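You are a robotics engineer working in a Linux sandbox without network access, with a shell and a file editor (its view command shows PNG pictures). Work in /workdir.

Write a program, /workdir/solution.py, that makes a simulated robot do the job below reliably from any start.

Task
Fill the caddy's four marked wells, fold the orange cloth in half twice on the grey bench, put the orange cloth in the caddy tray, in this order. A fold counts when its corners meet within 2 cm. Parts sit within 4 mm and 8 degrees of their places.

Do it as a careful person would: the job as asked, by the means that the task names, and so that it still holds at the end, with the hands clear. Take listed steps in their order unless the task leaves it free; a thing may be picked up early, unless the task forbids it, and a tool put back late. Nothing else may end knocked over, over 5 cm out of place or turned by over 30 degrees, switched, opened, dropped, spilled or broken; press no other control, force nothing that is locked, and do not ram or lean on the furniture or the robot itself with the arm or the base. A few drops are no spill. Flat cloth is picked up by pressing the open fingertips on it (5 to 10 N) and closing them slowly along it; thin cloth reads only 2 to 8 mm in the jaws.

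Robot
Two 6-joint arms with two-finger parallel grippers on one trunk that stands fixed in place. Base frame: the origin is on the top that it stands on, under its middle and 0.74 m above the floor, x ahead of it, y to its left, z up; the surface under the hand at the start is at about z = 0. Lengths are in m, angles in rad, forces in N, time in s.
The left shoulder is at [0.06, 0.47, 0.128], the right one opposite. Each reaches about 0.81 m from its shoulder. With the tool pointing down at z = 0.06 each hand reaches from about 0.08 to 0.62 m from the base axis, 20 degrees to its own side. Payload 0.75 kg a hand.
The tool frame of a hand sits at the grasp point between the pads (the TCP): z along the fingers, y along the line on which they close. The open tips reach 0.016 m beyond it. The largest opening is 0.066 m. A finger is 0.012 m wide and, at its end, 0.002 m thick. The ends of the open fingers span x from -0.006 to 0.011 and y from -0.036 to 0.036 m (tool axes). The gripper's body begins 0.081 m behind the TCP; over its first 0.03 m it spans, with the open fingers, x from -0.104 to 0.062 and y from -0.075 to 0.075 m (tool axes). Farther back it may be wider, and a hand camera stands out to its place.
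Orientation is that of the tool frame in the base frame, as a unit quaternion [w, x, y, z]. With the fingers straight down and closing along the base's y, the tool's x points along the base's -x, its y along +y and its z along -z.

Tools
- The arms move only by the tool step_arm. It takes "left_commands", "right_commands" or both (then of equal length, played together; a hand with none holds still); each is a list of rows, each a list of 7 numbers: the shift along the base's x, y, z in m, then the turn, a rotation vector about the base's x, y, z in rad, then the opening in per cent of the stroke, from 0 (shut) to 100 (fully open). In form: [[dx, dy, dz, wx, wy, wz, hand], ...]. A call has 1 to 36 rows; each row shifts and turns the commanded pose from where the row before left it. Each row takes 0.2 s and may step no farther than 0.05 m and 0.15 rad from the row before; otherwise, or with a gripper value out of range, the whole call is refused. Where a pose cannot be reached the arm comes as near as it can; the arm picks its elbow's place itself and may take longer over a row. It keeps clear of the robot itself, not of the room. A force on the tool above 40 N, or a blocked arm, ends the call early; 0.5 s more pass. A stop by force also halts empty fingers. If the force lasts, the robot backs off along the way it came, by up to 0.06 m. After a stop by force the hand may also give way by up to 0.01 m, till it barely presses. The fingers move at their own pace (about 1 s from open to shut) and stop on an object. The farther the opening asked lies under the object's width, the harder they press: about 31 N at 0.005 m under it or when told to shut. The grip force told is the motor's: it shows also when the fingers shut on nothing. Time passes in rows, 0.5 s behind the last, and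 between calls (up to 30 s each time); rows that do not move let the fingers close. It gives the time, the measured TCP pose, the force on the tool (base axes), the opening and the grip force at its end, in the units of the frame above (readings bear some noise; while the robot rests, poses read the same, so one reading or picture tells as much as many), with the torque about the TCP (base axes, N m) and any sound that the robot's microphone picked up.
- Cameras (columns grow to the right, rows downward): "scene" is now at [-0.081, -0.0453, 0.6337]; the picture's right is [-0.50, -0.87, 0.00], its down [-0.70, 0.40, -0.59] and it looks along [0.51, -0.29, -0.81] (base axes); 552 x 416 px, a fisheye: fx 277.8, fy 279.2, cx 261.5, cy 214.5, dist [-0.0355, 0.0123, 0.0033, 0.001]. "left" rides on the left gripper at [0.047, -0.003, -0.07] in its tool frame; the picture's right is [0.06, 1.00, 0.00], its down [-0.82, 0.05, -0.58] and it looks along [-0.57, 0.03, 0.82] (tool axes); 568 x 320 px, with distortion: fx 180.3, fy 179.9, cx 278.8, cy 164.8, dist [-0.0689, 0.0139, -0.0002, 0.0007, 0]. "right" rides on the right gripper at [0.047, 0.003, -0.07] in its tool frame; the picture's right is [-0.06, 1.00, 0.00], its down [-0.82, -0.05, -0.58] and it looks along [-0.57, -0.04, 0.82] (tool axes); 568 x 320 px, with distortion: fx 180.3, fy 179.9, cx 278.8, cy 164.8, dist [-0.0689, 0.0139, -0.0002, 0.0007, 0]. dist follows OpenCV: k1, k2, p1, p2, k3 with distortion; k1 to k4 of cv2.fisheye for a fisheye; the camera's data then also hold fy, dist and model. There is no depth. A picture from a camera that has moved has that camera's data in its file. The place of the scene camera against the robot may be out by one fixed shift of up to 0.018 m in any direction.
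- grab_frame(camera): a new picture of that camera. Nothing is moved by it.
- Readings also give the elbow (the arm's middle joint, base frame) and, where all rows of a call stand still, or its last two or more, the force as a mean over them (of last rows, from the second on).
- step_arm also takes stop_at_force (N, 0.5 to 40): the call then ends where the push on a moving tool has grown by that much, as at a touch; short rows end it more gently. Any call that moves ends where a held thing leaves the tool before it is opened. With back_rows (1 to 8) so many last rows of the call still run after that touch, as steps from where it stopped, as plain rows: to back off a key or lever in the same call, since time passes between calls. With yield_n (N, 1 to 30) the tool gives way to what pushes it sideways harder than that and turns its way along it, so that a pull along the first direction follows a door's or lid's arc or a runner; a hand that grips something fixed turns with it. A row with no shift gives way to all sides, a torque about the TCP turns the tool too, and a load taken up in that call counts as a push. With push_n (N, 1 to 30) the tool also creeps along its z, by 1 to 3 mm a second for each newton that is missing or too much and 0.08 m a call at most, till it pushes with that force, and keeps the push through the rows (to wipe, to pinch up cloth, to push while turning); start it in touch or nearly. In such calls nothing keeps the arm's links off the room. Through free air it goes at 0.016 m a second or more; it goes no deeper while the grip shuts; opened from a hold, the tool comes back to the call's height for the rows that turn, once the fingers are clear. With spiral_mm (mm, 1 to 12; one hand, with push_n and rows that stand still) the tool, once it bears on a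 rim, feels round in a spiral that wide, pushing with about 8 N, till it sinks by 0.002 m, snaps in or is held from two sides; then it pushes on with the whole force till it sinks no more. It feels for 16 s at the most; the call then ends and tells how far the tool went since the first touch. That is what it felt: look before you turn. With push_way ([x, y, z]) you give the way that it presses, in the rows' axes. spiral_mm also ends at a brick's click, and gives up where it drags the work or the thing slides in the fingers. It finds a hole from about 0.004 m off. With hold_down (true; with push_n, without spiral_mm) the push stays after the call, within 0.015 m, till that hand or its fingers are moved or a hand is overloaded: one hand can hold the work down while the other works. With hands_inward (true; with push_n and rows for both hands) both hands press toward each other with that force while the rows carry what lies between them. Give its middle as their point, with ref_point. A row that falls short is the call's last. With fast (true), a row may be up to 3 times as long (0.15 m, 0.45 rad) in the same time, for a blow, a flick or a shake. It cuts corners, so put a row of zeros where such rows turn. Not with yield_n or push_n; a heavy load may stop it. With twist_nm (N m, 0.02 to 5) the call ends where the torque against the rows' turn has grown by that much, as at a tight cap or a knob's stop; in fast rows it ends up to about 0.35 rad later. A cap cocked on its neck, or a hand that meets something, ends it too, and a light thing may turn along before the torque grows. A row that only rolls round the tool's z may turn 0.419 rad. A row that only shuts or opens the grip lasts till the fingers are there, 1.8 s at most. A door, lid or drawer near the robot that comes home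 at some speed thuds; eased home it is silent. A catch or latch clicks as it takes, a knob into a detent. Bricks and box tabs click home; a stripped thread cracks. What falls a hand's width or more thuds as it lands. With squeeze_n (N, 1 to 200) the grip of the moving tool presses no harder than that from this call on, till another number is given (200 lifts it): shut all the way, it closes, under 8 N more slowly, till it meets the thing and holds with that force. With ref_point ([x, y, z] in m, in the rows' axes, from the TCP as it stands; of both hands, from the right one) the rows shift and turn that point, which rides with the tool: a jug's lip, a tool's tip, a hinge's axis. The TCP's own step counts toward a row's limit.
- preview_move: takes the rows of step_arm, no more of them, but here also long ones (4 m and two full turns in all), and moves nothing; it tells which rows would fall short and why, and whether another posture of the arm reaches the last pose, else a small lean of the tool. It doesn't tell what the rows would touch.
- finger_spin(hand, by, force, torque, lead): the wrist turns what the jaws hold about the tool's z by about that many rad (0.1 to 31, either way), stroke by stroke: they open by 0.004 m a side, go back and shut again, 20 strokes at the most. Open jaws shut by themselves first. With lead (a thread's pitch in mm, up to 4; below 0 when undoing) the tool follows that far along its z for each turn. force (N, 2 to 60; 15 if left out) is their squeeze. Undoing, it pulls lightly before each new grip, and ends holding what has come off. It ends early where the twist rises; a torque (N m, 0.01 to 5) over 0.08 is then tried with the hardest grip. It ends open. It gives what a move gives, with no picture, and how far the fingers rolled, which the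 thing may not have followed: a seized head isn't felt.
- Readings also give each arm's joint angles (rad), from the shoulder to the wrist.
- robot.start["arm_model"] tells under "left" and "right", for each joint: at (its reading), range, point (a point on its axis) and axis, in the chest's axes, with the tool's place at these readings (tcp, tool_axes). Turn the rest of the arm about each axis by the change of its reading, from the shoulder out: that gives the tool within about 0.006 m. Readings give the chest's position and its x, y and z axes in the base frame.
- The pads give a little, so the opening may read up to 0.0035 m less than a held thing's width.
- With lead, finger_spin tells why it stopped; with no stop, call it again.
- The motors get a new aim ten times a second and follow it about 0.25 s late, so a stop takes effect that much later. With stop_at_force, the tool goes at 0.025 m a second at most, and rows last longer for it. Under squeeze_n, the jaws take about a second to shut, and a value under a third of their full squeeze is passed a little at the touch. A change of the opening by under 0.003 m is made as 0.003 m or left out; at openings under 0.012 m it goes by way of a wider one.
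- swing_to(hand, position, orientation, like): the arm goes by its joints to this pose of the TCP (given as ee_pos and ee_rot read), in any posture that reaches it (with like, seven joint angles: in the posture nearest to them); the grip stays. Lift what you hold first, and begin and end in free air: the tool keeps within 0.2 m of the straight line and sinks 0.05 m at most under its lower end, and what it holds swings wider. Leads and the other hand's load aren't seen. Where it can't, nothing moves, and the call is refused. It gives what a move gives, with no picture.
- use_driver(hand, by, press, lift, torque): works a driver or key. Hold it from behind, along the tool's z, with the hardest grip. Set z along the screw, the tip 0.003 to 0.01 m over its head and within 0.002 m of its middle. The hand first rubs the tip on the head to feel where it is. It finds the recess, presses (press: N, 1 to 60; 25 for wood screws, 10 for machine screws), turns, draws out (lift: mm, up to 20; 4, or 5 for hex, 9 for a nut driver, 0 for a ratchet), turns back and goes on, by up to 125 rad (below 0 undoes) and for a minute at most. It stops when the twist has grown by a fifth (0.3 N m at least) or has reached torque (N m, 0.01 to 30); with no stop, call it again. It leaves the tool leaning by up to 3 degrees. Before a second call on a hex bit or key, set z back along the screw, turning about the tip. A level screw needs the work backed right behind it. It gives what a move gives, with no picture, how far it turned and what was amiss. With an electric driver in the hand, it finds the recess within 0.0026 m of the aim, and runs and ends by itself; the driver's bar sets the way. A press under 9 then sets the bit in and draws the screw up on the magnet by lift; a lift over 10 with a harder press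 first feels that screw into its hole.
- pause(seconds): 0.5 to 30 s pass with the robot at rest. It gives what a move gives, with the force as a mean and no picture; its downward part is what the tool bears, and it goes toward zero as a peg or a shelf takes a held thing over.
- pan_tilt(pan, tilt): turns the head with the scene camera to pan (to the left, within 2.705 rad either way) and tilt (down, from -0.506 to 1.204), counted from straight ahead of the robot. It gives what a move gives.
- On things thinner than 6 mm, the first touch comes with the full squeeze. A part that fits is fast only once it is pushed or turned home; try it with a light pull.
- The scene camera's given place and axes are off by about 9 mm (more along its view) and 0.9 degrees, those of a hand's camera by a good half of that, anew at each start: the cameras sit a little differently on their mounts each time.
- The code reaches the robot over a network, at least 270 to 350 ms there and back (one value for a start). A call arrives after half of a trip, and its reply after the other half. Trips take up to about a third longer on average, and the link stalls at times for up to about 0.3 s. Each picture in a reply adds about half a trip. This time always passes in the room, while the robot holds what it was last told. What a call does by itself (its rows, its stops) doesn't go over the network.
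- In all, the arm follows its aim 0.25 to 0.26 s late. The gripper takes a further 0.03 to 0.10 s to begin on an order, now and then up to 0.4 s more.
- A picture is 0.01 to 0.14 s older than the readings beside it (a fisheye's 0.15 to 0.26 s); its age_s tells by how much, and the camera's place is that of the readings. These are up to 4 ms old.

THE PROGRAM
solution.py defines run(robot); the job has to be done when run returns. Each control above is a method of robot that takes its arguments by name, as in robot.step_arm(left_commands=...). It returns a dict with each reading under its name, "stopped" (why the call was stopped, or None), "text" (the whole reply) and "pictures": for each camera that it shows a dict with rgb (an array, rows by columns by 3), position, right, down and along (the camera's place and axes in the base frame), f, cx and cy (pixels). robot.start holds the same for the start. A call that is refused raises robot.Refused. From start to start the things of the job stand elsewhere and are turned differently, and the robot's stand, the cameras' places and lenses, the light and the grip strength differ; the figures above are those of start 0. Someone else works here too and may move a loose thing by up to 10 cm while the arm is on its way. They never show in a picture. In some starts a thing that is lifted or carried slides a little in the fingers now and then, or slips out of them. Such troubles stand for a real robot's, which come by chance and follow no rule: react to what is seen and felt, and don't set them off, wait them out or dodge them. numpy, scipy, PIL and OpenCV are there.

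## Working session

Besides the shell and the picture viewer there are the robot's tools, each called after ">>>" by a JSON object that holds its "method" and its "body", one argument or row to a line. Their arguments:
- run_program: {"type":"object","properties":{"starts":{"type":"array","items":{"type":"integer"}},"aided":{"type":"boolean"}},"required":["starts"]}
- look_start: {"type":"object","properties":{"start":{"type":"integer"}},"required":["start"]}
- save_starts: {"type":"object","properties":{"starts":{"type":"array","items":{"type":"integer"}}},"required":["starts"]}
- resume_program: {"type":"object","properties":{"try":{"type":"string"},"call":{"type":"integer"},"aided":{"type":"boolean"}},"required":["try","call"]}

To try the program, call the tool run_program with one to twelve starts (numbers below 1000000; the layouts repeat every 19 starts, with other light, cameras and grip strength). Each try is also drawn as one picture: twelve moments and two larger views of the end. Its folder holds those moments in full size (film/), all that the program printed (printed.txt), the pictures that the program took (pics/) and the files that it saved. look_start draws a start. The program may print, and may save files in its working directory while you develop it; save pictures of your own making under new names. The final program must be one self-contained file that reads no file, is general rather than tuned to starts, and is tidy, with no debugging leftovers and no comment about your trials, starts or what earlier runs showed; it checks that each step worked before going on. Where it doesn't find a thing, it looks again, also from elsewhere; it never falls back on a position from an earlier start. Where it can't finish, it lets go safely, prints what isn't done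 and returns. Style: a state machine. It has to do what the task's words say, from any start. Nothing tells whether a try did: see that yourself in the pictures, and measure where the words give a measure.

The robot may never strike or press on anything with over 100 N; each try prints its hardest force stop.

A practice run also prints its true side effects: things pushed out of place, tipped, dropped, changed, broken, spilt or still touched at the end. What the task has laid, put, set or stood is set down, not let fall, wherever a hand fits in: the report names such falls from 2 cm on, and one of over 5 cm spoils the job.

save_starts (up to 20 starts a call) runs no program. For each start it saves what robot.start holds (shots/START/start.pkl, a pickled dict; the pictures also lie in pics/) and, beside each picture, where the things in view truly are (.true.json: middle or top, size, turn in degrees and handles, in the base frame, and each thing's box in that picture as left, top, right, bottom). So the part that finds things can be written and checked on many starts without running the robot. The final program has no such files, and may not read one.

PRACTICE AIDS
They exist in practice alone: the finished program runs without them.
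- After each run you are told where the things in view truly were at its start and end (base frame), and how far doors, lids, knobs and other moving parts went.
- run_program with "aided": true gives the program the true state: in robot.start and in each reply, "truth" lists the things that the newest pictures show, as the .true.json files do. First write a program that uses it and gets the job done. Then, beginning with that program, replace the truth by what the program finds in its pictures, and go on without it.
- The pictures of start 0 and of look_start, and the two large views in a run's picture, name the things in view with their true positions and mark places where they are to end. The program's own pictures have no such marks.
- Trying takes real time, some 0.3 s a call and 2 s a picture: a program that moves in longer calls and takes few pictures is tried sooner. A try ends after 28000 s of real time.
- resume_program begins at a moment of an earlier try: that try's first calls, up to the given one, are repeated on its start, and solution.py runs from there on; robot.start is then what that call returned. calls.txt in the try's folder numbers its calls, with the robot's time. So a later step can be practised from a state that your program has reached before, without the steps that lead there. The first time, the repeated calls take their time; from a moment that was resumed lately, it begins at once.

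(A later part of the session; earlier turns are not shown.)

```bash
cd /workdir; cat dev/p5_*.py
```

```text
# ---------------------------------------------------------------- the cloth

SIDE = 0.275                # length of the cloth's edges
INSET = 0.018               # an edge is pinched this far from its end
BITE = 0.035                # the length of cloth that a pinch gathers
JAWS = 0.06                 # the opening at which a pinch begins
END_SPAN = 0.08             # about as far apart the fingertips hold the end of the strip that the first fold makes
PITCH = 0.65                # how far the fingers point back when they let the strip's end go
VAGUE = 0.05                # a corner with a score this low is no more than a point on an edge

Corner = namedtuple("Corner", "score tip inward")
Edge = namedtuple("Edge", "flaw left right middle span out")      # its corners as one sees them from outside
Pinch = namedtuple("Pinch", "cost corner axes")


def fit_line(points):
    """The middle of the points, their direction from the first to the last, and how far they stray from it."""
    middle = points.mean(0)
    _, spread, axes = np.linalg.svd(points - middle, full_matrices=False)
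    return middle, axes[0] * np.sign(axes[0] @ (points[-1] - points[0])), spread[1] / np.sqrt(len(points))


def crossing(a, along_a, b, along_b):
    return a + along_a * np.cross(b - a, along_b)[2] / (np.cross(along_a, along_b)[2] + 1e-12)


class Outline:
    """The cloth's outline on the bench as one picture shows it, counter-clockwise in even steps."""

    STEP = 0.002

    def __init__(self, view, middle, half, cell):
        self.plan = plan = Plan(middle, half, cell, 0.002)
        orange = np.uint8(plan.lay(view, view.mask("orange", 1.2) & view.free) > 0.5)
        contours = cv2.findContours(orange, cv2.RETR_EXTERNAL, cv2.CHAIN_APPROX_NONE)[0]
        contour = max(contours, key=cv2.contourArea, default=np.zeros((1, 1, 2), np.int32))
        self.area = cv2.contourArea(contour) * cell ** 2
        if self.area < 3e-4:
            raise Setback("the cloth is not in sight")
        points = gaussian_filter1d(plan.place(contour[::-1, 0]), 1.0, axis=0, mode="wrap")
        length = np.r_[0, np.cumsum(np.linalg.norm(np.diff(points, axis=0), axis=1))]
        steps = np.arange(0, length[-1], self.STEP)
        self.points = np.c_[np.interp(steps, length, points[:, 0]), np.interp(steps, length, points[:, 1]), 0 * steps]
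        clear = cv2.erode(np.uint8(view.free), np.ones((7, 7), np.uint8), borderValue=0)
        self.seen = view.holds(clear, view.project(self.points))
        self.seen &= np.abs(self.points - middle)[:, :2].max(1) < half - 3 * cell
        self.middle = level(plan.place(np.argwhere(plan.fill(self.points))[:, ::-1].mean(0)))
        self.view = view  #D

    def arm(self, index, side, length):
        """The outline that leads off a point to one side, as far as it is seen."""
        indices = (index + side * np.arange(2, int(length / self.STEP))) % len(self.points)
        return self.points[indices[np.cumprod(self.seen[indices]) > 0]]

    def corners(self, length=0.045):
        """The outline's tips, in its order; the score is near 1 for a sharp right angle between straight edges."""
        ahead, behind = (unit(np.roll(self.points, shift, axis=0) - self.points) for shift in (-7, 7))
        bend = np.arctan2(np.cross(-behind, ahead)[:, 2], (-behind * ahead).sum(1))
        corners = []
        for index in np.flatnonzero((bend > 0.6) & (bend == maximum_filter1d(bend, 13, mode="wrap")) & self.seen):
            arms = [self.arm(index, side, length) for side in (1, -1)]
            if min(map(len, arms)) < 6:
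                continue
            (a, along_a, stray_a), (b, along_b, stray_b) = map(fit_line, arms)
            tip, angle = crossing(a, along_a, b, along_b), np.arccos(np.clip(along_a @ along_b, -1, 1))
            blunt = np.linalg.norm(tip - self.points[index])
            flaws = np.array([(angle - 1.53) / 0.3, stray_a / 0.002, stray_b / 0.002, blunt / 0.007])
            tip = tip if blunt < 0.006 else self.points[index]
            corners.append(Corner(1 / (1 + flaws @ flaws), tip, unit(along_a + along_b)))
        return corners

    def edge(self, left, right):
        """The outline from one corner to another; the flaw is near 0 for a straight edge between square corners."""
        start, end = (np.linalg.norm(self.points - corner.tip, axis=1).argmin() for corner in (left, right))
        points = np.roll(self.points, -start, axis=0)[:(end - start) % len(self.points) + 1]
        along = unit(right.tip - left.tip)
        out = np.cross(along, UP)
        bow = np.abs((points - left.tip) @ out).max()
        slants = np.arccos(np.clip([along @ left.inward, -along @ right.inward], -1, 1))
        flaw = (bow / 0.015) ** 2 + (((slants - 0.75) / 0.25) ** 2).sum() + 0.3 * (1 / left.score + 1 / right.score - 2)
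        return Edge(flaw, left, right, (left.tip + right.tip) / 2, np.linalg.norm(right.tip - left.tip), out)

    def hems(self, limit=3.5):
        """The edges that seem to be a whole side of the cloth, best first. Ripples shorten an opened cloth's sides."""
        edges = [self.edge(*pair) for pair in permutations(self.corners(), 2)]
        slack = 0.03 if self.area > 0.75 * SIDE ** 2 else 0.018
        edges = [edge._replace(flaw=edge.flaw + max((edge.span - SIDE) / 0.015, (SIDE - edge.span) / slack) ** 2)
                 for edge in edges]
        return sorted((edge for edge in edges if edge.flaw < limit), key=first)

    def stretches(self):
        """The straight parts of the outline that begin at a corner; long ones from good corners first."""
        edges = []
        for corner, side in product(self.corners(), (1, -1)):
            points = self.arm(np.linalg.norm(self.points - corner.tip, axis=1).argmin(), side, 0.25)
            while len(points) * self.STEP > 0.14 and fit_line(points)[2] > 0.004:
                points = points[:-3]
            if len(points) * self.STEP > 0.14:
                along = fit_line(points)[1]
                edge = self.edge(*(corner, Corner(VAGUE, points[-1], unit(side * np.cross(UP, along) - along)))[::side])
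                edges.append(edge._replace(flaw=-corner.score - 3 * edge.span))
        return sorted(edges, key=first)

    def is_folded(self, times):
        """Whether the outline is that of the cloth folded in half once, or twice."""
        spans = np.sort([side.span for side in self.sides()])
        sizes = SIDE / np.array([2, 2, times, times])
        return np.abs(spans / sizes - 1.1).max() < 0.35 and abs(self.area / (sizes[0] * sizes[3]) - 1.02) < 0.25

    def sides(self):
        """The edges of the least rectangle round the outline."""
        tips = np.c_[cv2.boxPoints(cv2.minAreaRect(np.float32(self.points[:, :2]))), np.zeros(4)]
        alongs = unit(np.roll(tips, -1, 0) - tips)
        corners = [Corner(1.0, *corner) for corner in zip(tips, unit(alongs - np.roll(alongs, 1, 0)))]
        return [self.edge(*pair) for pair in zip(corners, corners[1:] + corners[:1])]


def facing(axes):
    """The way that a hand's camera faces."""
    return unit(np.cross(axes[:, 1], UP))


def sweep_of(plan):
    """The way into the cloth along the line of the jaws."""
    jaws = unit(level(plan.axes[:, 1]))
    return jaws * np.sign(jaws @ plan.corner.inward)


def pinch_at(plan, bite=BITE):
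    """The pose with one fingertip on the cloth beside the corner and the other on the bench beyond the edge.

    A leaning finger stands on one end of its tip."""
    toe = TIP + [np.clip(-0.025 * plan.axes[2, 0], -0.005, 0.005), 0, 0]
    return plan.corner.tip + INSET * facing(plan.axes) + (bite - JAWS / 2) * sweep_of(plan) - plan.axes @ toe, plan.axes


def lean_for(span):
    """How far the hands lean apart so that their bodies keep clear of each other, with the fingertips that near."""
    return np.interp(span, (0.07, 0.15, 0.22), (0.66, 0.42, 0.12))


def room_cost(hand, tcp, axes, obstacles):
    """Lower for more room round the open hand and a more natural posture; infinite where it cannot be done."""
    if not (reachable(hand, tcp, axes, 0.58) and reachable(hand, tcp + 0.03 * UP, axes)):
        return np.inf
    near = np.vstack([obstacles[np.linalg.norm(obstacles[:, :2] - tcp[:2], axis=1) < 0.22], POLE])
    room = clearance(tcp + hand_points(STROKE) @ axes.T, near)
    return 0.3 * spin_of(hand, (tcp, axes)) ** 2 + max(0.0, 0.02 - room) ** 2 / 1e-4 if room > 0.003 else np.inf


def pinches(hand, corner, other, obstacles):
    """The ways to pinch an edge at one end, facing the other, with both fingertips on the bench."""
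    plans = []
    for skew, lean in product((0.0, 0.25, -0.25), (0.0, 0.15, -0.15, 0.3, -0.3, 0.45, 0.6)):
        plan = Pinch(0.0, corner, tool_axes(bearing(other.tip - corner.tip) + skew, lean))
        cost = 16 * skew ** 2 + 3 * (lean - 0.1) ** 2 + room_cost(hand, *pinch_at(plan), obstacles)
        plans.append(plan._replace(cost=cost))
    return plans


def pinch_pair(edge, obstacles):
    """Pinches for both hands at an edge's ends, or None."""
    pairs = [(left.cost + right.cost, left, right) for a, b in ((edge.left, edge.right), (edge.right, edge.left))
             if unit(a.tip - b.tip)[1] > -0.15
             for left, right in product(pinches("left", a, b, obstacles), pinches("right", b, a, obstacles))]
    for cost, *plans in sorted(pairs, key=first):
        if cost < 6 and apart(*map(pinch_at, plans)):
            return dict(zip(HANDS, plans))
    return None


def abreast(middle, along, span, pitch=0.0):
    """The poses of both hands that hold an edge across a direction, their fingertips that far apart.

    The fingers are pitched back against that direction. A hand leans farther aside where its arm would fall short."""
    left, poses, least = np.cross(UP, along) * np.sign(along[0]), {}, lean_for(span)
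    for hand, outside in zip(HANDS, (left, -left)):
        for lean in np.linspace(least, min(least + 0.3, 0.7), 7):
            axes = turn(pitch * np.cross(UP, along)) @ tool_axes(bearing(-outside), lean)
            poses[hand] = (middle + span / 2 * outside - axes @ TIP, axes)
            if np.linalg.norm(poses[hand][0] - WRIST_TO_TCP * axes[:, 2] - SHOULDER[hand]) < 0.58:
                break
    return poses


def flip_cost(end, along, obstacles):
    """The cost of folding the strip over from the end that has its middle there."""
    places = [end + 0.005 * along] + [end + (x - end[0]) * along + 0.02 * UP for x in (0.2, 0.39)]
    return 20 * end[1] + sum(room_cost(hand, *pose, obstacles)
                             for place in places for hand, pose in abreast(place, along, END_SPAN).items())
```

```bash
cd /workdir; sed -n 232,386p dev/p9_fold.py
```

```text
        poses = [abreast(origin + distance * along + height * UP, along, span, *pitch) for distance, height, *pitch in stations]
        self.arms.move({hand: [pose[hand] for pose in poses] for hand in HANDS}, step, **options)

    def lower_edge(self, distance, sense, pitched=False):
        """Brings the held edge down at a distance on its track, facing along that or against it, till the fingertips rest."""
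        arms, pitch = self.arms, PITCH if pitched else -sense * PIN
        self.carry_edge([(distance - sense * 0.01, HIGH + 0.012, pitch), (distance - sense * 0.008, HIGH, pitch)],
                        0.012, trust=1.0)
        arms.settle({hand: tcp + axes @ TIP for hand, (tcp, axes) in arms.aim.items()}, TIP, np.array([0.002, 0.002, 0.005]))
        T("high")  #D
        self.carry_edge([(distance, 0.018 if pitched else LOW, pitch)], 0.01, trust=1.0)
        if not pitched: arms.touch(HANDS, 5)
        T("down"); log("  tips", [self.arms.point(h, TIP) for h in HANDS], [self.arms.gap(h) for h in HANDS])  #D

    def let_go(self, outs):
        """Opens each pinch toward the cloth's edge, which unrolls from the fingers, and lifts the hands."""
        self.way_back = None
        self.open_out(outs, JAWS)
        self.arms.shift({hand: 0.06 * UP for hand in outs}, 0.03)
        T("free"); [snap(self.arms.look(h), "w") for h in HANDS if V.get("snap")]  #D

    def leave_edge(self, distance, sense):
        """Lets the lowered edge go and lays it flat."""
        origin, along, _ = self.hold
        self.let_go({hand: sense * along for hand in HANDS})
        self.iron(origin + distance * along, sense * along)

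    # ------------------------------------------------------------ deciding what the cloth needs

    def survey_cloth(self):
        self.tries["cloth"] += 1
        self.see_cloth()
        log("AREA", round(self.outline.area / SIDE ** 2, 2), len(self.creases), [(round(s.flaw), round(1000 * s.span)) for s in self.outline.sides()], [(round(float(e.flaw), 1), round(np.degrees(bearing(e.out)))) for e in self.outline.hems(9)[:2]]); T("survey")  #D
        while self.creases and not self.outline.is_folded(len(self.creases)):
            log("UNDONE")  #D
            self.creases.pop()
        if self.tries["cloth"] > CLOTH_TRIES or self.tries["setback"] >= SETBACKS:
            return None
        return (self.judge_open, self.judge_strip, self.judge_square)[len(self.creases)]

    def judge_open(self):
        """A cloth that shows a whole side is taken up by it. Any other is dragged, or lifted by a part of a side."""
        dragged = len(self.drags) >= (1 if self.tries["lift"] else 3)
        for edge in self.outline.hems() + (self.outline.stretches()[:3] if dragged else []):
            self.plans = pinch_pair(edge, self.obstacles())
            if self.plans:
                log("PAIR", round(edge.flaw, 1), round(1000 * edge.span), round(np.degrees(bearing(edge.out))), [(round(p.cost, 1), round(np.degrees(bearing(facing(p.axes)))), round(np.degrees(lean_of(p.axes)))) for p in self.plans.values()])  #D
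                return self.lift_cloth
        return self.drag_cloth

    def judge_strip(self):
        """The strip is folded away from the robot, with the first crease on the right."""
        end = max(self.outline.sides(), key=lambda side: side.out @ np.cross(self.creases[0], UP))
        along, obstacles = -end.out, self.obstacles()
        goals = np.array([[0.21, self.lane + y, 0.0] for y in np.arange(-0.04, 0.06, 0.01)])
        costs = np.minimum([flip_cost(goal, AHEAD, obstacles) for goal in goals], 15)
        self.lead = Lead(end, goals[gaussian_filter1d(costs, 1.5, mode="nearest").argmin()], -AHEAD, SIDE)
        log("ENDCOST", flip_cost(end.middle, along, obstacles), end.middle, along, self.lead.goal, costs.min())  #D
        ready = along[0] > 0.95 and flip_cost(end.middle, along, obstacles) < costs.min() + 5
        return self.lift_strip if ready else self.turn_strip

    def judge_square(self):
        """The folded cloth is brought up beside the tray, with its spine, the first crease, ahead."""
        edge = max(self.outline.sides(), key=lambda side: side.out @ self.creases[0])
        pull = way(self.caddy.yaw) * -np.sign(self.caddy.axes[1, 0])
        self.lead = Lead(edge, level(self.caddy.at(Caddy.TRAY)) - 0.17 * pull, pull, SIDE / 2)
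        ready = edge.out @ pull > 0.95 and np.linalg.norm(edge.middle - self.lead.goal) < 0.04
        return self.take_square if ready else self.turn_square

    # ------------------------------------------------------------ opening the cloth

    def drag_cloth(self):
        """Drags a corner along the bench to an end of the lane, which draws the cloth open."""
        arms, hand, middle, options = self.arms, "left", self.outline.middle, []
        ends = [corner.tip for hem in self.outline.hems() for corner in (hem.left, hem.right)]
        for corner, far in product(self.outline.corners(), (False, True)):
            goal = np.array([FAR, self.lane, 0.0] if far else [NEAR, min(self.lane, 0.06), 0.0])
            gain = np.linalg.norm(goal - middle) - np.linalg.norm(corner.tip - middle)
            out = unit(corner.tip - middle) @ unit(goal - middle)
            useful = not self.drags if far else any(np.allclose(corner.tip, end) for end in ends)
            repeats = sum(np.linalg.norm(np.r_[corner.tip, goal] - drag) < 0.05 for drag in self.drags)
            cost = 2 * (1 - out) ** 2 - 5 * corner.score - 50 * min(gain, 0.15) - 4 * useful + 4 * repeats
            cost += 20 * (np.linalg.norm(goal - corner.tip) < (0.18 if far else 0.05))
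            options.append((cost, corner, goal))
        _, corner, goal = min(options, key=first)
        self.drags.append(np.r_[corner.tip, goal])
        log("DRAG", round(corner.score, 2), corner.tip, goal)  #D
        plan = Pinch(0.0, corner, tool_axes(outward(hand, corner.tip)))
        try:
            plan = self.sight({hand: plan})[hand]
        except Setback:
            pass
        spot = plan.corner.tip + 0.018 * plan.corner.inward - plan.axes @ TIP
        arms.opening[hand] = 0.004
        arms.move({hand: [(spot + 0.05 * UP, plan.axes)]}, 0.02, 1.0, rest=4)
        self.slide({hand: [(spot, plan.axes), (goal, plan.axes)]}, 5)
        return self.survey_cloth

    def lift_cloth(self):
        """Takes the open cloth up by an edge and draws that taut. Only a whole side of a flat cloth will do for the fold."""
        self.tries["lift"] += 1
        self.drags = []
        plans, left, right = self.pinch_edge(1)
        span, most = np.linalg.norm(left - right), SIDE - sum(self.insets.values()) - 0.003
        score = min(plan.corner.score for plan in plans.values())
        ripples = 0.0 if score <= VAGUE or span < most - 0.06 else 0.03 if score > 0.3 else 0.012
        sense = np.sign(np.cross(sweep_of(plans["left"]), left - right)[2])
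        self.raise_edge(Hold(level([MIDDLE, self.lane]), sense * AHEAD, min(span + ripples, most)),
                        (left + right) / 2 + 0.06 * sweep_of(plans["left"]))
        whole = ripples and span + ripples > most - 0.004 * self.tries["lift"]
        flat = self.outline.area > (0.95 - 0.04 * self.tries["lift"]) * SIDE ** 2
        return self.lay_half if whole and flat else self.spread_cloth

    def raise_edge(self, hold, place):
        """Brings the held edge over the lane, near a place."""
        self.hold, self.way_back, self.tries["lay"] = hold, self.spread_cloth, 0
        self.carry_edge([(np.clip((place - hold.origin) @ hold.along, -0.14, 0.1), 0.18)], 0.025)

    def spread_cloth(self):
        """Lays all of the hanging cloth down again."""
        origin, along, _ = self.hold
        self.carry_edge([((self.arms.point("left", TIP) - origin) @ along, 0.2), SPREAD[0]], 0.035, rest=6)
        self.carry_edge(SPREAD[1:-1], 0.02)
        self.lower_edge(SPREAD[-1][0], -1)
        self.leave_edge(SPREAD[-1][0], -1)
        return self.survey_cloth

    # ------------------------------------------------------------ folding

    def lay_half(self):
        """Lays the hanging cloth's lower half face down, and looks whether its corners have come to lie flat."""
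        arms, along, guesses = self.arms, self.hold.along, {}
        self.tries["lay"] += 1
        self.carry_edge(HANG, 0.035, rest=6)
        self.check_hold(HANDS)
        T("hang")  #D
        self.carry_edge(TRAIL + RETURN, 0.02)
        T("short")  #D
        self.check_hold(HANDS)
        for hand in HANDS:
            tip, inside = level(arms.point(hand, TIP)), facing(arms.pose[hand][1])
            guesses[hand] = Corner(1.0, tip - 0.07 * along - self.insets[hand] * inside, unit(inside + along))
        return self.close_fold if len(self.see_targets(guesses, 0.06)) == 2 and self.lies_flat() else self.lay_again

    def lies_flat(self):
        """Whether the lower corners are the ends of a whole side. Each new lift makes the cloth's edges rougher."""
        left, right = self.targets.values()
        return (abs(np.linalg.norm(left.tip - right.tip) - SIDE) < 0.025
                and min(left.score, right.score) > 0.4 / self.tries["lift"] ** 1.5)

    def lay_again(self):
        self.carry_edge(RETURN[::-1], 0.03)
        return self.lay_half if self.tries["lay"] < 2 else self.spread_cloth

    def aim_fold(self, fold):
```

```bash
cd /workdir; cat dev/p3_arms.py dev/p7_dbg.py; cat tmp/q.py
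```

```text
# ---------------------------------------------------------------- the robot

class Setback(Exception):
    """A step did not go as planned."""


class Arms:
    """Moves the soft arms to absolute poses, closing the loop on their readings, and takes pictures."""

    def __init__(self, robot):
        self.robot, self.reply = robot, robot.start
        self.pose, self.opening, self.mount, self.offsets = {}, {}, {}, {}
        self.take(robot.start)
        self.aim = dict(self.pose)
        for hand in HANDS:
            tcp, axes = self.pose[hand]
            view = View(robot.start["pictures"][hand])
            self.opening[hand] = STROKE if self.gap(hand) > 0.05 else 0.0
            self.mount[hand] = ((view.origin - tcp) @ axes, view.axes @ axes)
            self.offsets[hand] = [finger_offset(view, tcp, axes, self.gap(hand))]

    def take(self, reply):
        self.reply = reply
        for hand in HANDS:
            w, x, y, z = reply[hand + "_ee_rot"]
            self.pose[hand] = (np.array(reply[hand + "_ee_pos"], float), Rotation.from_quat([x, y, z, w]).as_matrix())

    def gap(self, hand):
        return self.reply[hand + "_finger_gap"]

    def squeeze(self, hand):
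        return self.reply[hand + "_finger_force"]

    def point(self, hand, local):
        tcp, axes = self.pose[hand]
        return tcp + axes @ local

    def play(self, rows, **options):
        """Plays rows of (shift, turn, opening in m); a stop that was not asked for is a setback."""
        for begin in range(0, len(next(iter(rows.values()))), 36):
            commands = {hand + "_commands": [[*map(float, row[:6]), float(np.clip(100 * row[6] / STROKE, 0, 100))]
                                             for row in rows[hand][begin:begin + 36]] for hand in rows}
            self.take(self.robot.step_arm(**commands, **options))
            if self.reply["stopped"]:
                log("STOP", self.reply["stopped"])  #D
                self.aim.update({hand: self.pose[hand] for hand in rows})
                if "spiral_mm" in options:
                    return
                raise Setback(self.reply["stopped"])

    def move(self, paths, step=0.04, trust=0.5, rest=0, **options):
        """Runs each hand through its list of poses. The share trust of the present lag is taken to last."""
        rows = {hand: [] for hand in paths}
        for hand in paths:
            (aim, axes), (tcp, read) = self.aim[hand], self.pose[hand]
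            self.aim[hand] = (aim + trust * (tcp - aim), turn(trust * turn_between(axes, read)) @ axes)
        for goals in zip(*paths.values()):
            goals = [within_reach(hand, *goal) for hand, goal in zip(paths, goals)]
            legs = {hand: np.r_[goal - self.aim[hand][0], turn_between(self.aim[hand][1], axes)]
                    for hand, (goal, axes) in zip(paths, goals)}
            count = 1 + int(max(max(np.linalg.norm(leg[:3]) / step, np.linalg.norm(leg[3:]) / 0.14)
                                for leg in legs.values()))
            for hand, goal in zip(paths, goals):
                rows[hand] += [np.r_[legs[hand] / count, self.opening[hand]]] * count
                self.aim[hand] = goal
        for hand in paths:
            rows[hand] += [np.r_[np.zeros(6), self.opening[hand]]] * rest
        self.play(rows, **options)
        for hand in paths: log("   move", hand, self.aim[hand][0], "lag", (1000 * (self.pose[hand][0] - self.aim[hand][0])).round(1), np.degrees(turn_between(self.aim[hand][1], self.pose[hand][1])).round(1), "F", self.reply[hand + "_wrist_force"], self.gap(hand), self.squeeze(hand))  #D
        if any(np.linalg.norm(self.aim[hand][0] - self.pose[hand][0]) > 0.05 for hand in paths):
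            log(self.reply["text"])  #D
            self.aim.update({hand: self.pose[hand] for hand in paths})
            raise Setback("the arm fell short of its aim")

    def shift(self, shifts, step=0.04, **options):
        """Shifts the command of each hand by so much, whatever its lag."""
        self.move({hand: [(self.aim[hand][0] + by, self.aim[hand][1])] for hand, by in shifts.items()},
                  step=step, trust=0.0, **options)

    def jacobian(self, hand):
        """The shift and turn of the tool (rows) for a turn of each joint (columns)."""
        (tcp, axes), elbow = self.pose[hand], np.array(self.reply[hand + "_elbow"])
        wrist = tcp - WRIST_TO_TCP * axes[:, 2]
        fore, across = unit(wrist - elbow), way(outward(hand, wrist) + np.pi / 2)
        joints = ((UP, SHOULDER[hand]), (across, SHOULDER[hand]), (across, elbow),
                  (fore, wrist), (unit(np.cross(fore, axes[:, 2])), wrist), (axes[:, 2], wrist))
        return np.array([np.r_[np.cross(axis, tcp - point), axis] for axis, point in joints]).T

    def run_up(self, hand, by):
        """Poses to the command shifted by so much, with each joint arriving the way it turns when the tool sinks."""
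        jacobian, (aim, axes) = self.jacobian(hand), self.aim[hand]
        sides = np.sign(np.linalg.lstsq(jacobian, np.r_[-UP, 0, 0, 0], rcond=None)[0] + [0.2, 9, 0, 0.1, 0, 0.1])
        back = -jacobian @ (sides * SLACK)
        return [(aim + by + back[:3], turn(back[3:]) @ axes)] * 2 + [(aim + by, axes)]

    def settle(self, goals, local, tolerance, tries=3, run_up=False):
        """Nudges the hands until the point local (tool axes) of each reads at its goal.

        A run-up takes the play out of the joints, so that the hand can go on straight down from there."""
        for attempt in range(tries):
            misses = {hand: goal - self.point(hand, local) for hand, goal in goals.items()}
            log("   settle", [(1000 * m).round(1) for m in misses.values()])  #D
            if all(np.linalg.norm(miss / tolerance) < 1 for miss in misses.values()) and (attempt or not run_up):
                return
            misses = {hand: miss * min(1, 0.02 / np.linalg.norm(miss)) for hand, miss in misses.items()}
            if run_up:
                self.move({hand: self.run_up(hand, miss) for hand, miss in misses.items()}, 0.014, 0.0)
            else:
                self.shift(misses, 0.008)

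    def grip(self, openings, rows=1):
        """Changes the openings over so many rows."""
        self.work_jaws({hand: np.linspace(self.opening[hand], goal, rows + 1)[1:] for hand, goal in openings.items()})

    def work_jaws(self, ramps, shifts=None, turns=None, **options):
        """Takes the jaws of each hand through a series of openings, with a shift and a turn of the fingertips for each."""
        rows = {hand: np.c_[np.zeros((len(ramp) + 1, 6)), [*ramp, ramp[-1]]] for hand, ramp in ramps.items()}
        for hand, series in rows.items():
            aim, axes = self.aim[hand]
            series[:-1, 3:6] = turns[hand] if turns else 0.0
            series[:-1, :3] = np.cross(axes @ TIP, series[:-1, 3:6]) + (shifts[hand] if shifts else 0.0)
            self.aim[hand] = (aim + series[:, :3].sum(0), turn(series[:, 3:6].sum(0)) @ axes)
            self.opening[hand] = ramps[hand][-1]
        self.play(rows, **options)
        for hand in ramps: log("   grip", hand, self.gap(hand), self.squeeze(hand), self.pose[hand][0], self.reply[hand + "_wrist_force"])  #D

    def touch(self, hands, force):
        """Lets the hands sink until they press down with that force."""
        for _ in range(12):
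            before = {hand: self.pose[hand][0][2] for hand in hands}
            self.press({hand: [self.opening[hand]] * 3 for hand in hands}, force)
            if all(before[hand] - self.pose[hand][0][2] < 0.003 for hand in hands):
                return
        raise Setback("the hand found nothing to rest on")

    def press(self, ramps, force, **options):
        """Works the jaws while the hands keep pressing down."""
        try:
            self.work_jaws(ramps, push_n=force, push_way=[0, 0, -1], **options)
        finally:
            for hand in ramps:
                self.aim[hand] = (self.pose[hand][0] - (0 if self.reply["stopped"] else 0.008) * UP, self.aim[hand][1])

    def level_jaws(self, hands, force):
        """Rocks each hand both ways on its open fingertips, and leaves it where it stands lowest: on both of them."""
        pivots = {hand: unit(np.cross(self.aim[hand][1][:, 1], UP)) for hand in hands}
        ramps, heights = {hand: [self.opening[hand]] * 3 for hand in hands}, []
        for angle in (-ROCK, 2 * ROCK):
            self.press(ramps, force, turns={hand: np.outer([0.5, 0.5, 0], angle * pivots[hand]) for hand in hands})
            heights.append({hand: self.point(hand, TIP)[2] for hand in hands})
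        misses = {hand: np.clip((heights[0][hand] - heights[1][hand]) / self.opening[hand], -ROCK, ROCK) for hand in hands}
        self.press(ramps, force, turns={hand: np.outer([0.5, 0.5, 0], (misses[hand] - ROCK) * pivots[hand]) for hand in hands})
        for hand in hands: log("level", hand, [round(1000 * h[hand], 1) for h in heights], round(1000 * self.point(hand, TIP)[2], 1), "miss %.3f y_z %.3f" % (misses[hand], self.pose[hand][1][2, 1]))  #D

    def look(self, camera):
        """A picture; that of a hand has its mounting error taken out and the fingers marked."""
        view = View(self.robot.grab_frame(camera=camera)["pictures"][camera])
        if camera in HANDS:
            place, facing = self.mount[camera]
            axes = Rotation.from_matrix(view.axes.T @ facing).as_matrix()
            tcp, offsets = view.origin - axes @ place, self.offsets[camera]
            self.pose[camera] = (tcp, axes)
            if len(offsets) < 3 and self.gap(camera) > STROKE - 0.001:
                offsets.append(finger_offset(view, tcp, axes, self.gap(camera)))
                log("offsets", offsets)  #D
            view.origin = view.origin - axes @ max(offsets, key=lambda offset: offset[1])[0]
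            view.free = ~finger_cover(view, tcp, axes, self.gap(camera))
        return view

    def head(self, pan, tilt):
        self.take(self.robot.pan_tilt(pan=pan, tilt=tilt))


# ---------------------------------------------------------------- room for the hands

def hand_points(gap):
    """Points on the outside of a gripper with its camera (tool axes)."""
    sections = [(0.016, -0.002, 0.008, 0.002), (0.002, -0.008, 0.013, 0.007), (-0.012, -0.012, 0.016, 0.011),
                (-0.026, -0.016, 0.019, 0.016), (-0.04, -0.02, 0.023, 0.021), (-0.053, -0.024, 0.03, 0.034),
                (-0.07, -0.024, 0.03, 0.04)]
    fingers = [[x, side * (gap / 2 + y), z] for z, back, front, thick in sections
               for x in (back, front) for y in (0, thick) for side in (-1, 1)]
    body = [[x, y, -0.085] for x in np.linspace(-0.104, 0.062, 8) for y in np.linspace(-0.075, 0.075, 7)
            if x > -0.05 or abs(y) < 0.03]
    camera = [[x, y, z] for x, z in ((0.035, -0.06), (0.05, -0.062), (0.066, -0.08)) for y in (-0.022, 0, 0.022)]
    return np.array(fingers + body + camera)


def clearance(points, obstacles):
    """Least distance of points from the bench's back wall and from obstacles, rows of (x, y, radius, top)."""
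    beside = np.linalg.norm(points[:, None, :2] - obstacles[:, :2], axis=2) - obstacles[:, 2]
    above = points[:, 2:] - obstacles[:, 3]
    apart = np.where((beside > 0) & (above > 0), np.hypot(beside, above), np.maximum(beside, above))
    return min(apart.min(), WALL_X - points[:, 0].max())


def apart(left, right, margin=0.025):
    """Whether the two grippers keep clear of each other in these poses."""
    a, b = (tcp + hand_points(STROKE) @ axes.T for tcp, axes in (left, right))
    return np.linalg.norm(a[:, None] - b, axis=2).min() > margin


def spin_of(hand, pose):
    """How far the hand is turned from having its camera on the shoulder's side."""
    return wrap(bearing(np.cross(pose[1][:, 1], UP)) - outward(hand, pose[0]))


def route(hand, start, goal, points, obstacles, margin=0.025):
    """Poses up, across and down that keep points (tool axes) clear of the obstacles and the wrist within its roll."""
    stops, spins = [start, goal], (spin_of(hand, start), spin_of(hand, goal))
    if abs(spins[0] - spins[1]) > 1.5:
        middle = (start[0] + goal[0]) / 2
        stops.insert(1, (middle, tool_axes(outward(hand, middle) + np.mean(spins), 0.2, outward(hand, middle))))
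    sweep = np.vstack([a[0] + t * (b[0] - a[0]) + points @ (turn(t * turn_between(a[1], b[1])) @ a[1]).T
                       for a, b in zip(stops, stops[1:]) for t in np.linspace(0, 1, 14)])
    lift = max(0.0, margin - sweep[:, 2].min())
    for obstacle in obstacles[obstacles[:, 3] < TALL]:
        near = np.linalg.norm(sweep[:, :2] - obstacle[:2], axis=1) < obstacle[2] + margin
        lift = max(lift, obstacle[3] + margin - sweep[near, 2].min(initial=1.0))
    return [(point + lift * UP, axes) for point, axes in stops] + [goal]

import time, pickle  #D
np.set_printoptions(precision=4, suppress=True, linewidth=220)  #D
DBG = dict(n=0, file=None, truth=None, count=0)  #D
def log(*a):  #D
    DBG["file"] = DBG["file"] or open("log.txt", "w")  #D
    print(f"#{DBG['n']}", *a, file=DBG["file"], flush=True)  #D
def draw(view, pixels, save=False, colour=(0, 255, 255), k=2):  #D
    if not hasattr(view, "im"): view.im = cv2.resize(np.uint8(np.clip(view.rgb * 170, 0, 255))[..., ::-1].copy(), None, fx=k, fy=k, interpolation=cv2.INTER_CUBIC)  #D
    for p in np.clip(pixels, -999, 999): cv2.circle(view.im, (int((p[0] + .5) * k), int((p[1] + .5) * k)), 1, colour, -1)  #D
    cv2.imwrite(f"d{DBG['n']:04d}.jpg", view.im)  #D
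def keep(name, image): cv2.imwrite(f"{name}{DBG['n']:04d}.jpg", image)  #D
class Spy:  #D
    def __init__(s, robot): s.r, s.start, s.Refused, s.f = robot, robot.start, robot.Refused, open("data.pkl", "wb"); DBG["truth"] = robot.start.get("truth"); s.fix()  #D
    def fix(s):  #D
        if "left" not in (s.start.get("pictures") or {}) or "right" not in s.start["pictures"] or "left_ee_pos" not in s.start:  #D
            s.start = dict(s.pause(seconds=0.5)); s.start["pictures"] = {h: s.grab_frame(camera=h)["pictures"][h] for h in HANDS}  #D
    def __getattr__(s, name):  #D
        def call(**k):  #D
            r = getattr(s.r, name)(**k); DBG["n"] += 1  #D
            if r.get("truth"): DBG["truth"] = r["truth"]  #D
            q = {a: v for a, v in r.items() if a != "pictures"}; q["pictures"] = {c: {a: v for a, v in p.items() if a != "rgb"} for c, p in (r.get("pictures") or {}).items()}  #D
            pickle.dump(dict(n=DBG["n"], name=name, k=k, r=q), s.f); s.f.flush()  #D
            return r  #D
        return call  #D
def truth(name="orange cloth"): return next((t for t in DBG["truth"] or [] if t["name"] == name), None)  #D
def show(outline, corners=(), marks=(), name="c"):  #D
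    plan = outline.plan; k = 420 / plan.size; im = cv2.resize(np.uint8(np.clip(plan.lay(outline.view, outline.view.rgb) * 170, 0, 255))[..., ::-1].transpose(1, 0, 2)[::-1, ::-1].copy(), None, fx=k, fy=k, interpolation=cv2.INTER_CUBIC)  #D
    px = lambda p: tuple(int(v) for v in (plan.size - 0.5 - plan.cells(p)[::-1]) * k)  #D
    for i, c in enumerate(corners):  #D
        cv2.line(im, px(c.tip), px(c.tip - 0.015 * c.inward), (255, 0, 0), 1); cv2.putText(im, f"{c.score:.2f}"[1:], px(c.tip - 0.02 * c.inward), 0, 0.4, (255, 0, 0), 1)  #D
    for m in marks: cv2.circle(im, px(m), 4, (0, 0, 255), 1)  #D
    t = truth()  #D
    if t:  #D
        for i, c in enumerate(t["own_corners"]): cv2.putText(im, str(i), tuple(np.add(px(np.array(c)), (-4, 4))), 0, 0.4, (0, 110, 0), 1)  #D
        log("TRUTH", t["lies_open"], np.array(t["own_corners"]).ravel())  #D
    keep(name, im)  #D
def snap(view, name): keep(name, cv2.cvtColor(np.uint8(np.clip(view.rgb * 170, 0, 255)), cv2.COLOR_RGB2BGR))  #D
def T(tag):  #D
    t = truth()  #D
    if t:  #D
        c = np.array(t["own_corners"]); d = np.linalg.norm(c[:, None] - c, axis=2) * 1000  #D
        log("T", tag, t["lies_open"], t["top_z"], " ".join(str(np.round(1000 * p).astype(int)) for p in c), "meet", sorted(int(d[i, j]) for i in range(4) for j in range(i) if d[i, j] < 70))  #D
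def near_truth(p):  #D
    t = truth()  #D
    if t:  #D
        c = np.array(t["own_corners"]) - p; i = np.linalg.norm(c, axis=1).argmin(); return int(i), np.round(1000 * c[i]).astype(int)  #D
import sys,re,glob
pre=sys.argv[1]; starts=sys.argv[2:] or sorted(int(d.split('start')[-1]) for d in glob.glob(f'/workdir/runs/{pre}_start*'))
for s in starts:
    out=[]
    for l in open(f'/workdir/runs/{pre}_start{s}/log.txt'):
        l=re.sub(r'np\.float64|array','',l.strip()); l=re.sub(r'\s+',' ',l); n,_,r=l.partition(' ')
        if r.startswith('AREA'): out.append(f'{n} A{r.split()[1]}')
        elif r.startswith('DRAG'): out.append('drag'+('F' if '[0.62' in r[-25:] else 'N'))
        elif r.startswith('SETBACK'): out.append(f'{n}!!'+r[8:58])
        elif r.startswith('PINCH'): out.append(f'{n} PINCH'+r.split()[1])
        elif r.startswith('BARE'): out.append('bare'+r.split()[1][:4])
        elif r.startswith('LOWER'): out.append('low'+r.split()[1]+'/'+','.join(re.findall(r'\(\((\d\.\d+)\)',r)))
        elif r.startswith('TURN'): out.append('turn'+r.split()[1]+r.split()[2][0])
        elif r.startswith('CARRY'): out.append(f'{n} CARRY')
        elif re.match('T (FOLD|END)',r): out.append(f'{n} **'+r.split()[1]+r.split('meet')[1].replace(' ',''))
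        elif r.startswith('== STATE spread'): out.append('spread')
        elif r.startswith('T survey') and 'meet []' not in r and len(out)>1 and out[-2][:4]=='turn': out.append(r.split('meet')[1].replace(' ',''))
    print(f'--{s}:',' '.join(out))
```

```bash
cd /workdir; ls runs | sed 's/_start.*//' | sort | uniq -c | awk '{printf "%s:%s ", $2, $1}'; echo; for p in 057 058 059 060 061 062 063 064 065 066 067 068 069 070 071 072 073 074 075; do echo "== $p"; grep -h "T FOLD\|T END" runs/${p}_start*/log.txt 2>/dev/null | sed -E 's/ False| True//; s/\[[^]]*\] \[[^]]*\] \[[^]]*\] \[[^]]*\] meet//' | tr '\n' ';' | cut -c1-900; echo; done
```

```text
002:1 003:1 004:1 005:1 006:1 007:4 008:5 009:4 010:8 011:8 012:8 013:1 014:1 015:8 016:4 017:1 018:1 019:12 020:1 021:12 022:1 023:1 024:1 025:1 026:1 027:1 028:1 029:1 030:1 031:12 032:1 033:1 034:1 035:1 036:1 037:1 038:1 039:12 040:1 041:1 042:1 043:1 044:1 045:1 046:1 047:1 048:1 049:1 050:1 051:1 052:1 053:1 054:1 055:1 056:1 057:1 058:1 059:1 060:1 061:1 062:1 063:1 064:12 065:1 066:1 067:1 068:1 069:1 070:1 071:1 072:1 073:1 074:1 075:1 076:12 077:1 078:1 079:1 
== 057
#37 T FOLD2 0.23 0.025  [2, 11, 50, 51, 58, 59];

== 058
#35 T FOLD2 0.35 0.031  [2, 12, 13];

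== 059
#35 T FOLD2 0.28 0.024  [2, 14, 22, 23, 23, 24];

== 060
#26 T FOLD2 0.27 0.022  [4, 9, 11, 12, 19, 22];

== 061
#30 T FOLD2 0.27 0.028  [1, 9, 9, 28, 28, 28];

== 062
#36 T FOLD2 0.26 0.025  [3, 8, 9, 11, 11, 14];

== 063
#39 T FOLD2 0.26 0.023  [2, 8, 9, 14, 14, 15];#71 T END 0.26 0.031  [4, 5, 9, 16, 18, 21];

== 064
#168 T FOLD1 0.48 0.017  [9, 9];#174 T FOLD1p 0.49 0.017  [7, 9];#222 T FOLD2 0.25 0.039  [13, 17, 18, 20, 25, 35];#252 T END 0.25 0.041  [7, 17, 28, 33, 41, 44];#261 T END 0.26 0.037  [6, 14, 29, 32, 43, 46];#188 T FOLD1 0.5 0.02  [5, 29];#194 T FOLD1p 0.52 0.019  [7, 26];#360 T FOLD2 0.26 0.042  [12, 15, 17, 18, 29, 30];#390 T END 0.25 0.039  [9, 16, 16, 22, 23, 30];#322 T FOLD1 0.47 0.021  [12, 13];#327 T FOLD1p 0.48 0.02  [12, 14];#204 T FOLD1 0.48 0.02  [12, 28];#210 T FOLD1p 0.48 0.018  [7, 28];#255 T FOLD2 0.26 0.034  [6, 14, 15, 18, 18, 24];#285 T END 0.25 0.04  [4, 14, 18, 20, 27, 30];#181 T FOLD1 0.47 0.029  [7, 25];#186 T FOLD1p 0.47 0.02  [8, 25];#233 T FOLD2 0.25 0.036  [11, 15, 16, 33, 45, 45];#262 T END 0.3 0.052  [19, 33];#270 T END 0.3 0.049  [20, 30];#278 T END 0.31 0.049  [19, 32];#286 T END 0.32 0.048  [19, 31];#304 T FOLD1 0.48 0.018  [9, 11];#310 T FOLD1p 0.48 0.018

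== 065

== 066
#81 T FOLD2 0.28 0.025  [3, 24, 25, 26, 27, 41];

== 067

== 068

== 069

== 070
#60 T FOLD2 0.27 0.02  [11, 12, 15, 19, 23, 28];

== 071
#53 T FOLD2 0.27 0.025  [8, 15, 18, 18, 23, 28];

== 072
#79 T FOLD2 0.27 0.022  [9, 20, 21, 24, 26, 35];

== 073

== 074
#59 T FOLD2 0.28 0.019  [8, 13, 14, 23, 28, 29];

== 075
#78 T FOLD2 0.27 0.022  [7, 11, 14, 17, 22, 23];
```

```bash
cd /workdir; python tmp/q.py 076 | sed -E 's/low([12])\/[^ ]*/low\1/g'; cat tmp/g1.py; sed -n 225,232p dev/p9_fold.py
```

```text
--1: #109 A0.29 dragF #123 A0.38 dragN #138 A0.52 #153 PINCH233 spread #169 A1.05 #187 PINCH237 low2 low2 #204 **FOLD1[22,27] #210 **FOLD1p[8,26] #213 A0.56 turn-91[ #222 A0.55 [8,26] #238 PINCH75 bare0.0 low2 low2 #258 **FOLD2[8,12,21,28,28,34] #262 A0.29 #276 CARRY #284 **END[11,18,19,20,29,33]
--2: #13!!stopped in row 5 (right hand): the held thing left #159 A0.32 dragF #173 A0.33 dragN #187 A0.57 dragF #201 A0.79 #216 PINCH220 spread #232 A1.08 #249 PINCH238 low2 low2 #264 **FOLD1[11,21] #270 **FOLD1p[8,23] #273 A0.56 turn-90[ #282 A0.53 [8,20] #298 PINCH60 bare0.0 low2 low2 low2 #324 **FOLD2[5,7,13,13,14,17] #328 A0.28 #340 CARRY #348 **END[8,10,12,13,14,18]
--5: #151 A0.29 dragF #165 A0.4 dragN #179 A0.59 dragF #193 A0.73 #209 PINCH227 spread #225 A0.99 #240 PINCH214 low2 low2 #257 **FOLD1[27,36] #264 **FOLD1p[27,36] #267 A0.5 turn92[ #276 A0.5 [27,36] #292 PINCH89 bare0.40 #294!!a layer of the cloth has stayed behind #300 A0.49 #316 PINCH72 bare0.0 low2 low2 #336 **FOLD2[9,17,20,25,26,31] #340 A0.28 turn-3[ #349 A0.28 [9,18,19,24,26,31] #360 CARRY #368 **END[7,10,24,26,29,31]
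--7: #139 A0.27 dragF #153 A0.44 dragN #167 A0.57 dragF #179 A0.59 dragN #193 A0.59 #208 PINCH212 spread #226 A0.98 #242 PINCH204 low2 low2 #257 **FOLD1[13,15] #264 **FOLD1p[10,13] #267 A0.51 turn-85[ #276 A0.51 [10,13] #292 PINCH85 bare0.0 low2 low2 #314 **FOLD2[9,9,13,16,17,22] #318 A0.27 turn-13[ #327 A0.27 [9,9,13,16,17,22] #342 CARRY #350 **END[9,15,15,17,19,23]
--9: #134 A0.26 dragF #148 A0.49 dragN #162 A0.59 dragF #176 A0.7 #191 PINCH223 spread #208 A1.02 #223 PINCH213 low2 low2 #240 **FOLD1[10,12] #247 **FOLD1p[10,20] #250 A0.5 turn90[ #259 A0.51 [9,19] #275 PINCH49 bare0.0 low1 low1 #296 **FOLD2[9,25,26,32,35,41] #300 A0.27 turn1[ #309 A0.27 [9,25,27,32,34,41] #320 CARRY #328 **END[16,24,28,29,39,44]
--11: #155 A0.28 dragF #169 A0.49 dragN #183 A0.43 dragF #197 A0.47 dragN #211 A0.45 #225 PINCH176 spread #244 A0.61 dragN #257 A0.72 #272 PINCH223 spread #288 A0.84 #303 PINCH236 low2 low2 #316 **FOLD1[9,17] #322 **FOLD1p[9,14] #325 A0.54 turn-77[ #334 A0.55 [10,13] #349 PINCH58 bare0.0 low2 low2 #371 **FOLD2[7,8,11,13,15,17] #375 A0.28 turn-2[ #384 A0.28 [7,8,11,13,16,17] #396 CARRY #404 **END[7,7,12,21,22,24]
--12: #181 A0.29 dragF #195 A0.39 dragN #209 A0.5 #225!!stopped in row 3 (right hand): the held thing left #231 A0.46 #247 PINCH229 spread #266 A1.07 #282 PINCH220 #285!!the cloth is not in the fingers #289 A1.03 #307 PINCH202 low2 low2 #321!!stopped in row 2 (right hand): the force on the to spread #339 A1.06 #354 PINCH221 low2 low2 #368 **FOLD1[8,22] #375 **FOLD1p[10,24] #378 A0.56 turn-82[ #387 A0.53 [9,23] #403 PINCH63 bare0.0 low2 low2 low2 #430!!the arm fell short of its aim #434 A0.3 turn1[ #443 A0.3 [10,23,31,32,43,43] #454 CARRY #462 **END[9,12,49,56,57,63]
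--14: #303!!the wells cannot be made out
--15: #127!!the wells cannot be made out #168!!the wells cannot be made out #236!!the wells cannot be made out
--16: #143 A0.29 dragF #157 A0.4 dragN #171 A0.48 #190!!stopped in row 3 (right hand): the held thing left #196 A0.47 #212 PINCH224 spread #229 A0.97 #245!!stopped in row 3 (right hand): the held thing left #251 A0.97 #257!!the cloth's corner is not where it was #261 A0.97 #276 PINCH201 low1 low1 spread #305 A0.96 #321 PINCH218 low2 low2 #336 **FOLD1[15,45] #343 **FOLD1p[22,41] #346 A0.48 turn-75[ #355 A0.47 [22,28] #370 PINCH71 bare0.0 low2 low2 #390 **FOLD2[17,21,22,26,28,34] #394 A0.27 #407 CARRY #415 **END[18,23] #424 **END[17,28] #433 **END[17,32] #441 **END[18,34]
--17: #167 A0.29 dragF #181 A0.39 dragN #195 A0.56 #211 PINCH224 spread #229 A0.98 #245 PINCH226 low2 low2 #262 **FOLD1[12,17] #269 **FOLD1p[5,18] #272 A0.51 turn-85[ #281 A0.51 [7,21] #298 PINCH91 bare0.0 low1 low2 low2 #324 **FOLD2[8,25,26,29,29,35] #328 A0.27 turn5[ #337 A0.27 [8,26,27,30,30,36] #349 CARRY #357 **END[19,25,27,28,28,41]
--18: #117 A0.31 dragF #127!!stopped in row 3 (left hand): the force on the too #131 A0.32 dragN #145 A0.32 dragF #159 A0.44 #174 PINCH169 spread #190 A0.63 dragF #201 A0.73 #216 PINCH230 spread #234 A0.96 #249 PINCH209 low2 low2 spread #275 A0.97 #290 PINCH210 low1 low1 spread #316 A0.96 #331 PINCH207 low2 low2 #346 **FOLD1[14,23] #352 **FOLD1p[10,23] #355 A0.51 turn-88[ #364 A0.48 [9,24] turn-7[ #373 A0.48 [10,26] #389 PINCH68 bare0.0 low2 low2 #411 **FOLD2[11,12,15,23,26,30] #415 A0.26 turn1[ #424 A0.27 [11,13,14,22,26,30] #436 CARRY #444 **END[9,10,15,26,31,32]
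# fold-1 story: upper minus lower corner (along, left, z) per side, in mm
import sys,re,glob,numpy as np
def Ts(pre,s):
    out=[];state=None
    for l in open(f'/workdir/runs/{pre}_start{s}/log.txt'):
        if '== STATE' in l: state=l.split()[3]
        if re.match(r'#\d+ T ',l):
            c=np.array([[int(v) for v in g.split()] for g in re.findall(r'\[([-\d ]+)\]',l.split('meet')[0])],float)
            out.append((l.split()[2],state,c,int(l.split()[0][1:]),l))
        elif re.match(r'#\d+ (PINCH|LOWER|AREA|corner|  tips|HOLD)',l): out.append((l.split()[1],state,None,int(l.split()[0][1:]),l))
    return out
f=lambda v:'('+' '.join('%3d'%round(x) for x in v)+')'
def starts(pre): return sorted(int(d.split('start')[-1]) for d in glob.glob(f'/workdir/runs/{pre}_start*'))
if __name__=='__main__':
  pre=sys.argv[1]
  for s in sys.argv[2:] or starts(pre):
    L=Ts(pre,s); I=[i for i,x in enumerate(L) if x[0]=='FOLD1']
    for i in I:
        j=max(k for k in range(i) if L[k][0]=='hang'); c=L[j][2]; o=np.argsort(-c[:,2]); up=sorted(o[:2],key=lambda k:-c[k,1]); c=L[i][2]; lo=sorted(o[2:],key=lambda k:-c[k,1])
        left=(c[lo[0]]-c[lo[1]])*[1,1,0]; left/=np.linalg.norm(left); sg=-np.sign(c[lo,0].mean()-365); along=np.cross(left,[0,0,1])*sg; R=np.array([along,left,[0,0,1]])
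        p=max(k for k in range(j) if L[k][0]=='PINCH'); pin=L[p][4].split(); ins=re.findall(r'float64\((.*?)\)',L[p][4])
        print('--',s,'sense',int(sg),'PINCH',pin[2],[round(1000*float(x)) for x in ins[:2]],ins[2:],'upper span',round(np.linalg.norm(c[up[0]]-c[up[1]])),'lower',round(np.linalg.norm(c[lo[0]]-c[lo[1]])))
        k=max(k for k in range(i) if L[k][0]=='short'); rows=[x for x in L[k+1:] if x[2] is not None]; downs=[x for x in rows if x[0]=='down' and x[3]<=L[i][3]]
        c0=downs[0][2]
        for x in [downs[0],downs[-1]]+[x for x in rows if x[3]>downs[-1][3] and x[0] in('opened','FOLD1','FOLD1p','before')][:4]:
            c=x[2]
            if x[0]=='before':
                left=(c[lo[0]]-c[lo[1]])*[1,1,0]; left/=np.linalg.norm(left); R=np.array([np.cross(left,[0,0,1])*sg,left,[0,0,1]])
            print('   %-7s'%x[0],'L',f(R@(c[up[0]]-c[lo[0]])),'R',f(R@(c[up[1]]-c[lo[1]])),'' if x[0]=='before' else ' lower moved '+f(R@(c[lo[0]]-c0[lo[0]]))+f(R@(c[lo[1]]-c0[lo[1]])), ' z',c[lo,2].astype(int))
        log("BARE", view.holds(view.mask("orange") & view.free, spots).mean(), view.holds(view.free, spots).mean())  #D
        if view.holds(view.mask("orange") & view.free, spots).mean() > 0.1:
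            raise Setback("a layer of the cloth has stayed behind")

    def carry_edge(self, stations, step, **options):
        """Takes the edge that both hands hold along its track, through stations of distance, height and any pitch."""
        origin, along, span = self.hold
        poses = [abreast(origin + distance * along + height * UP, along, span, *pitch) for distance, height, *pitch in stations]
```

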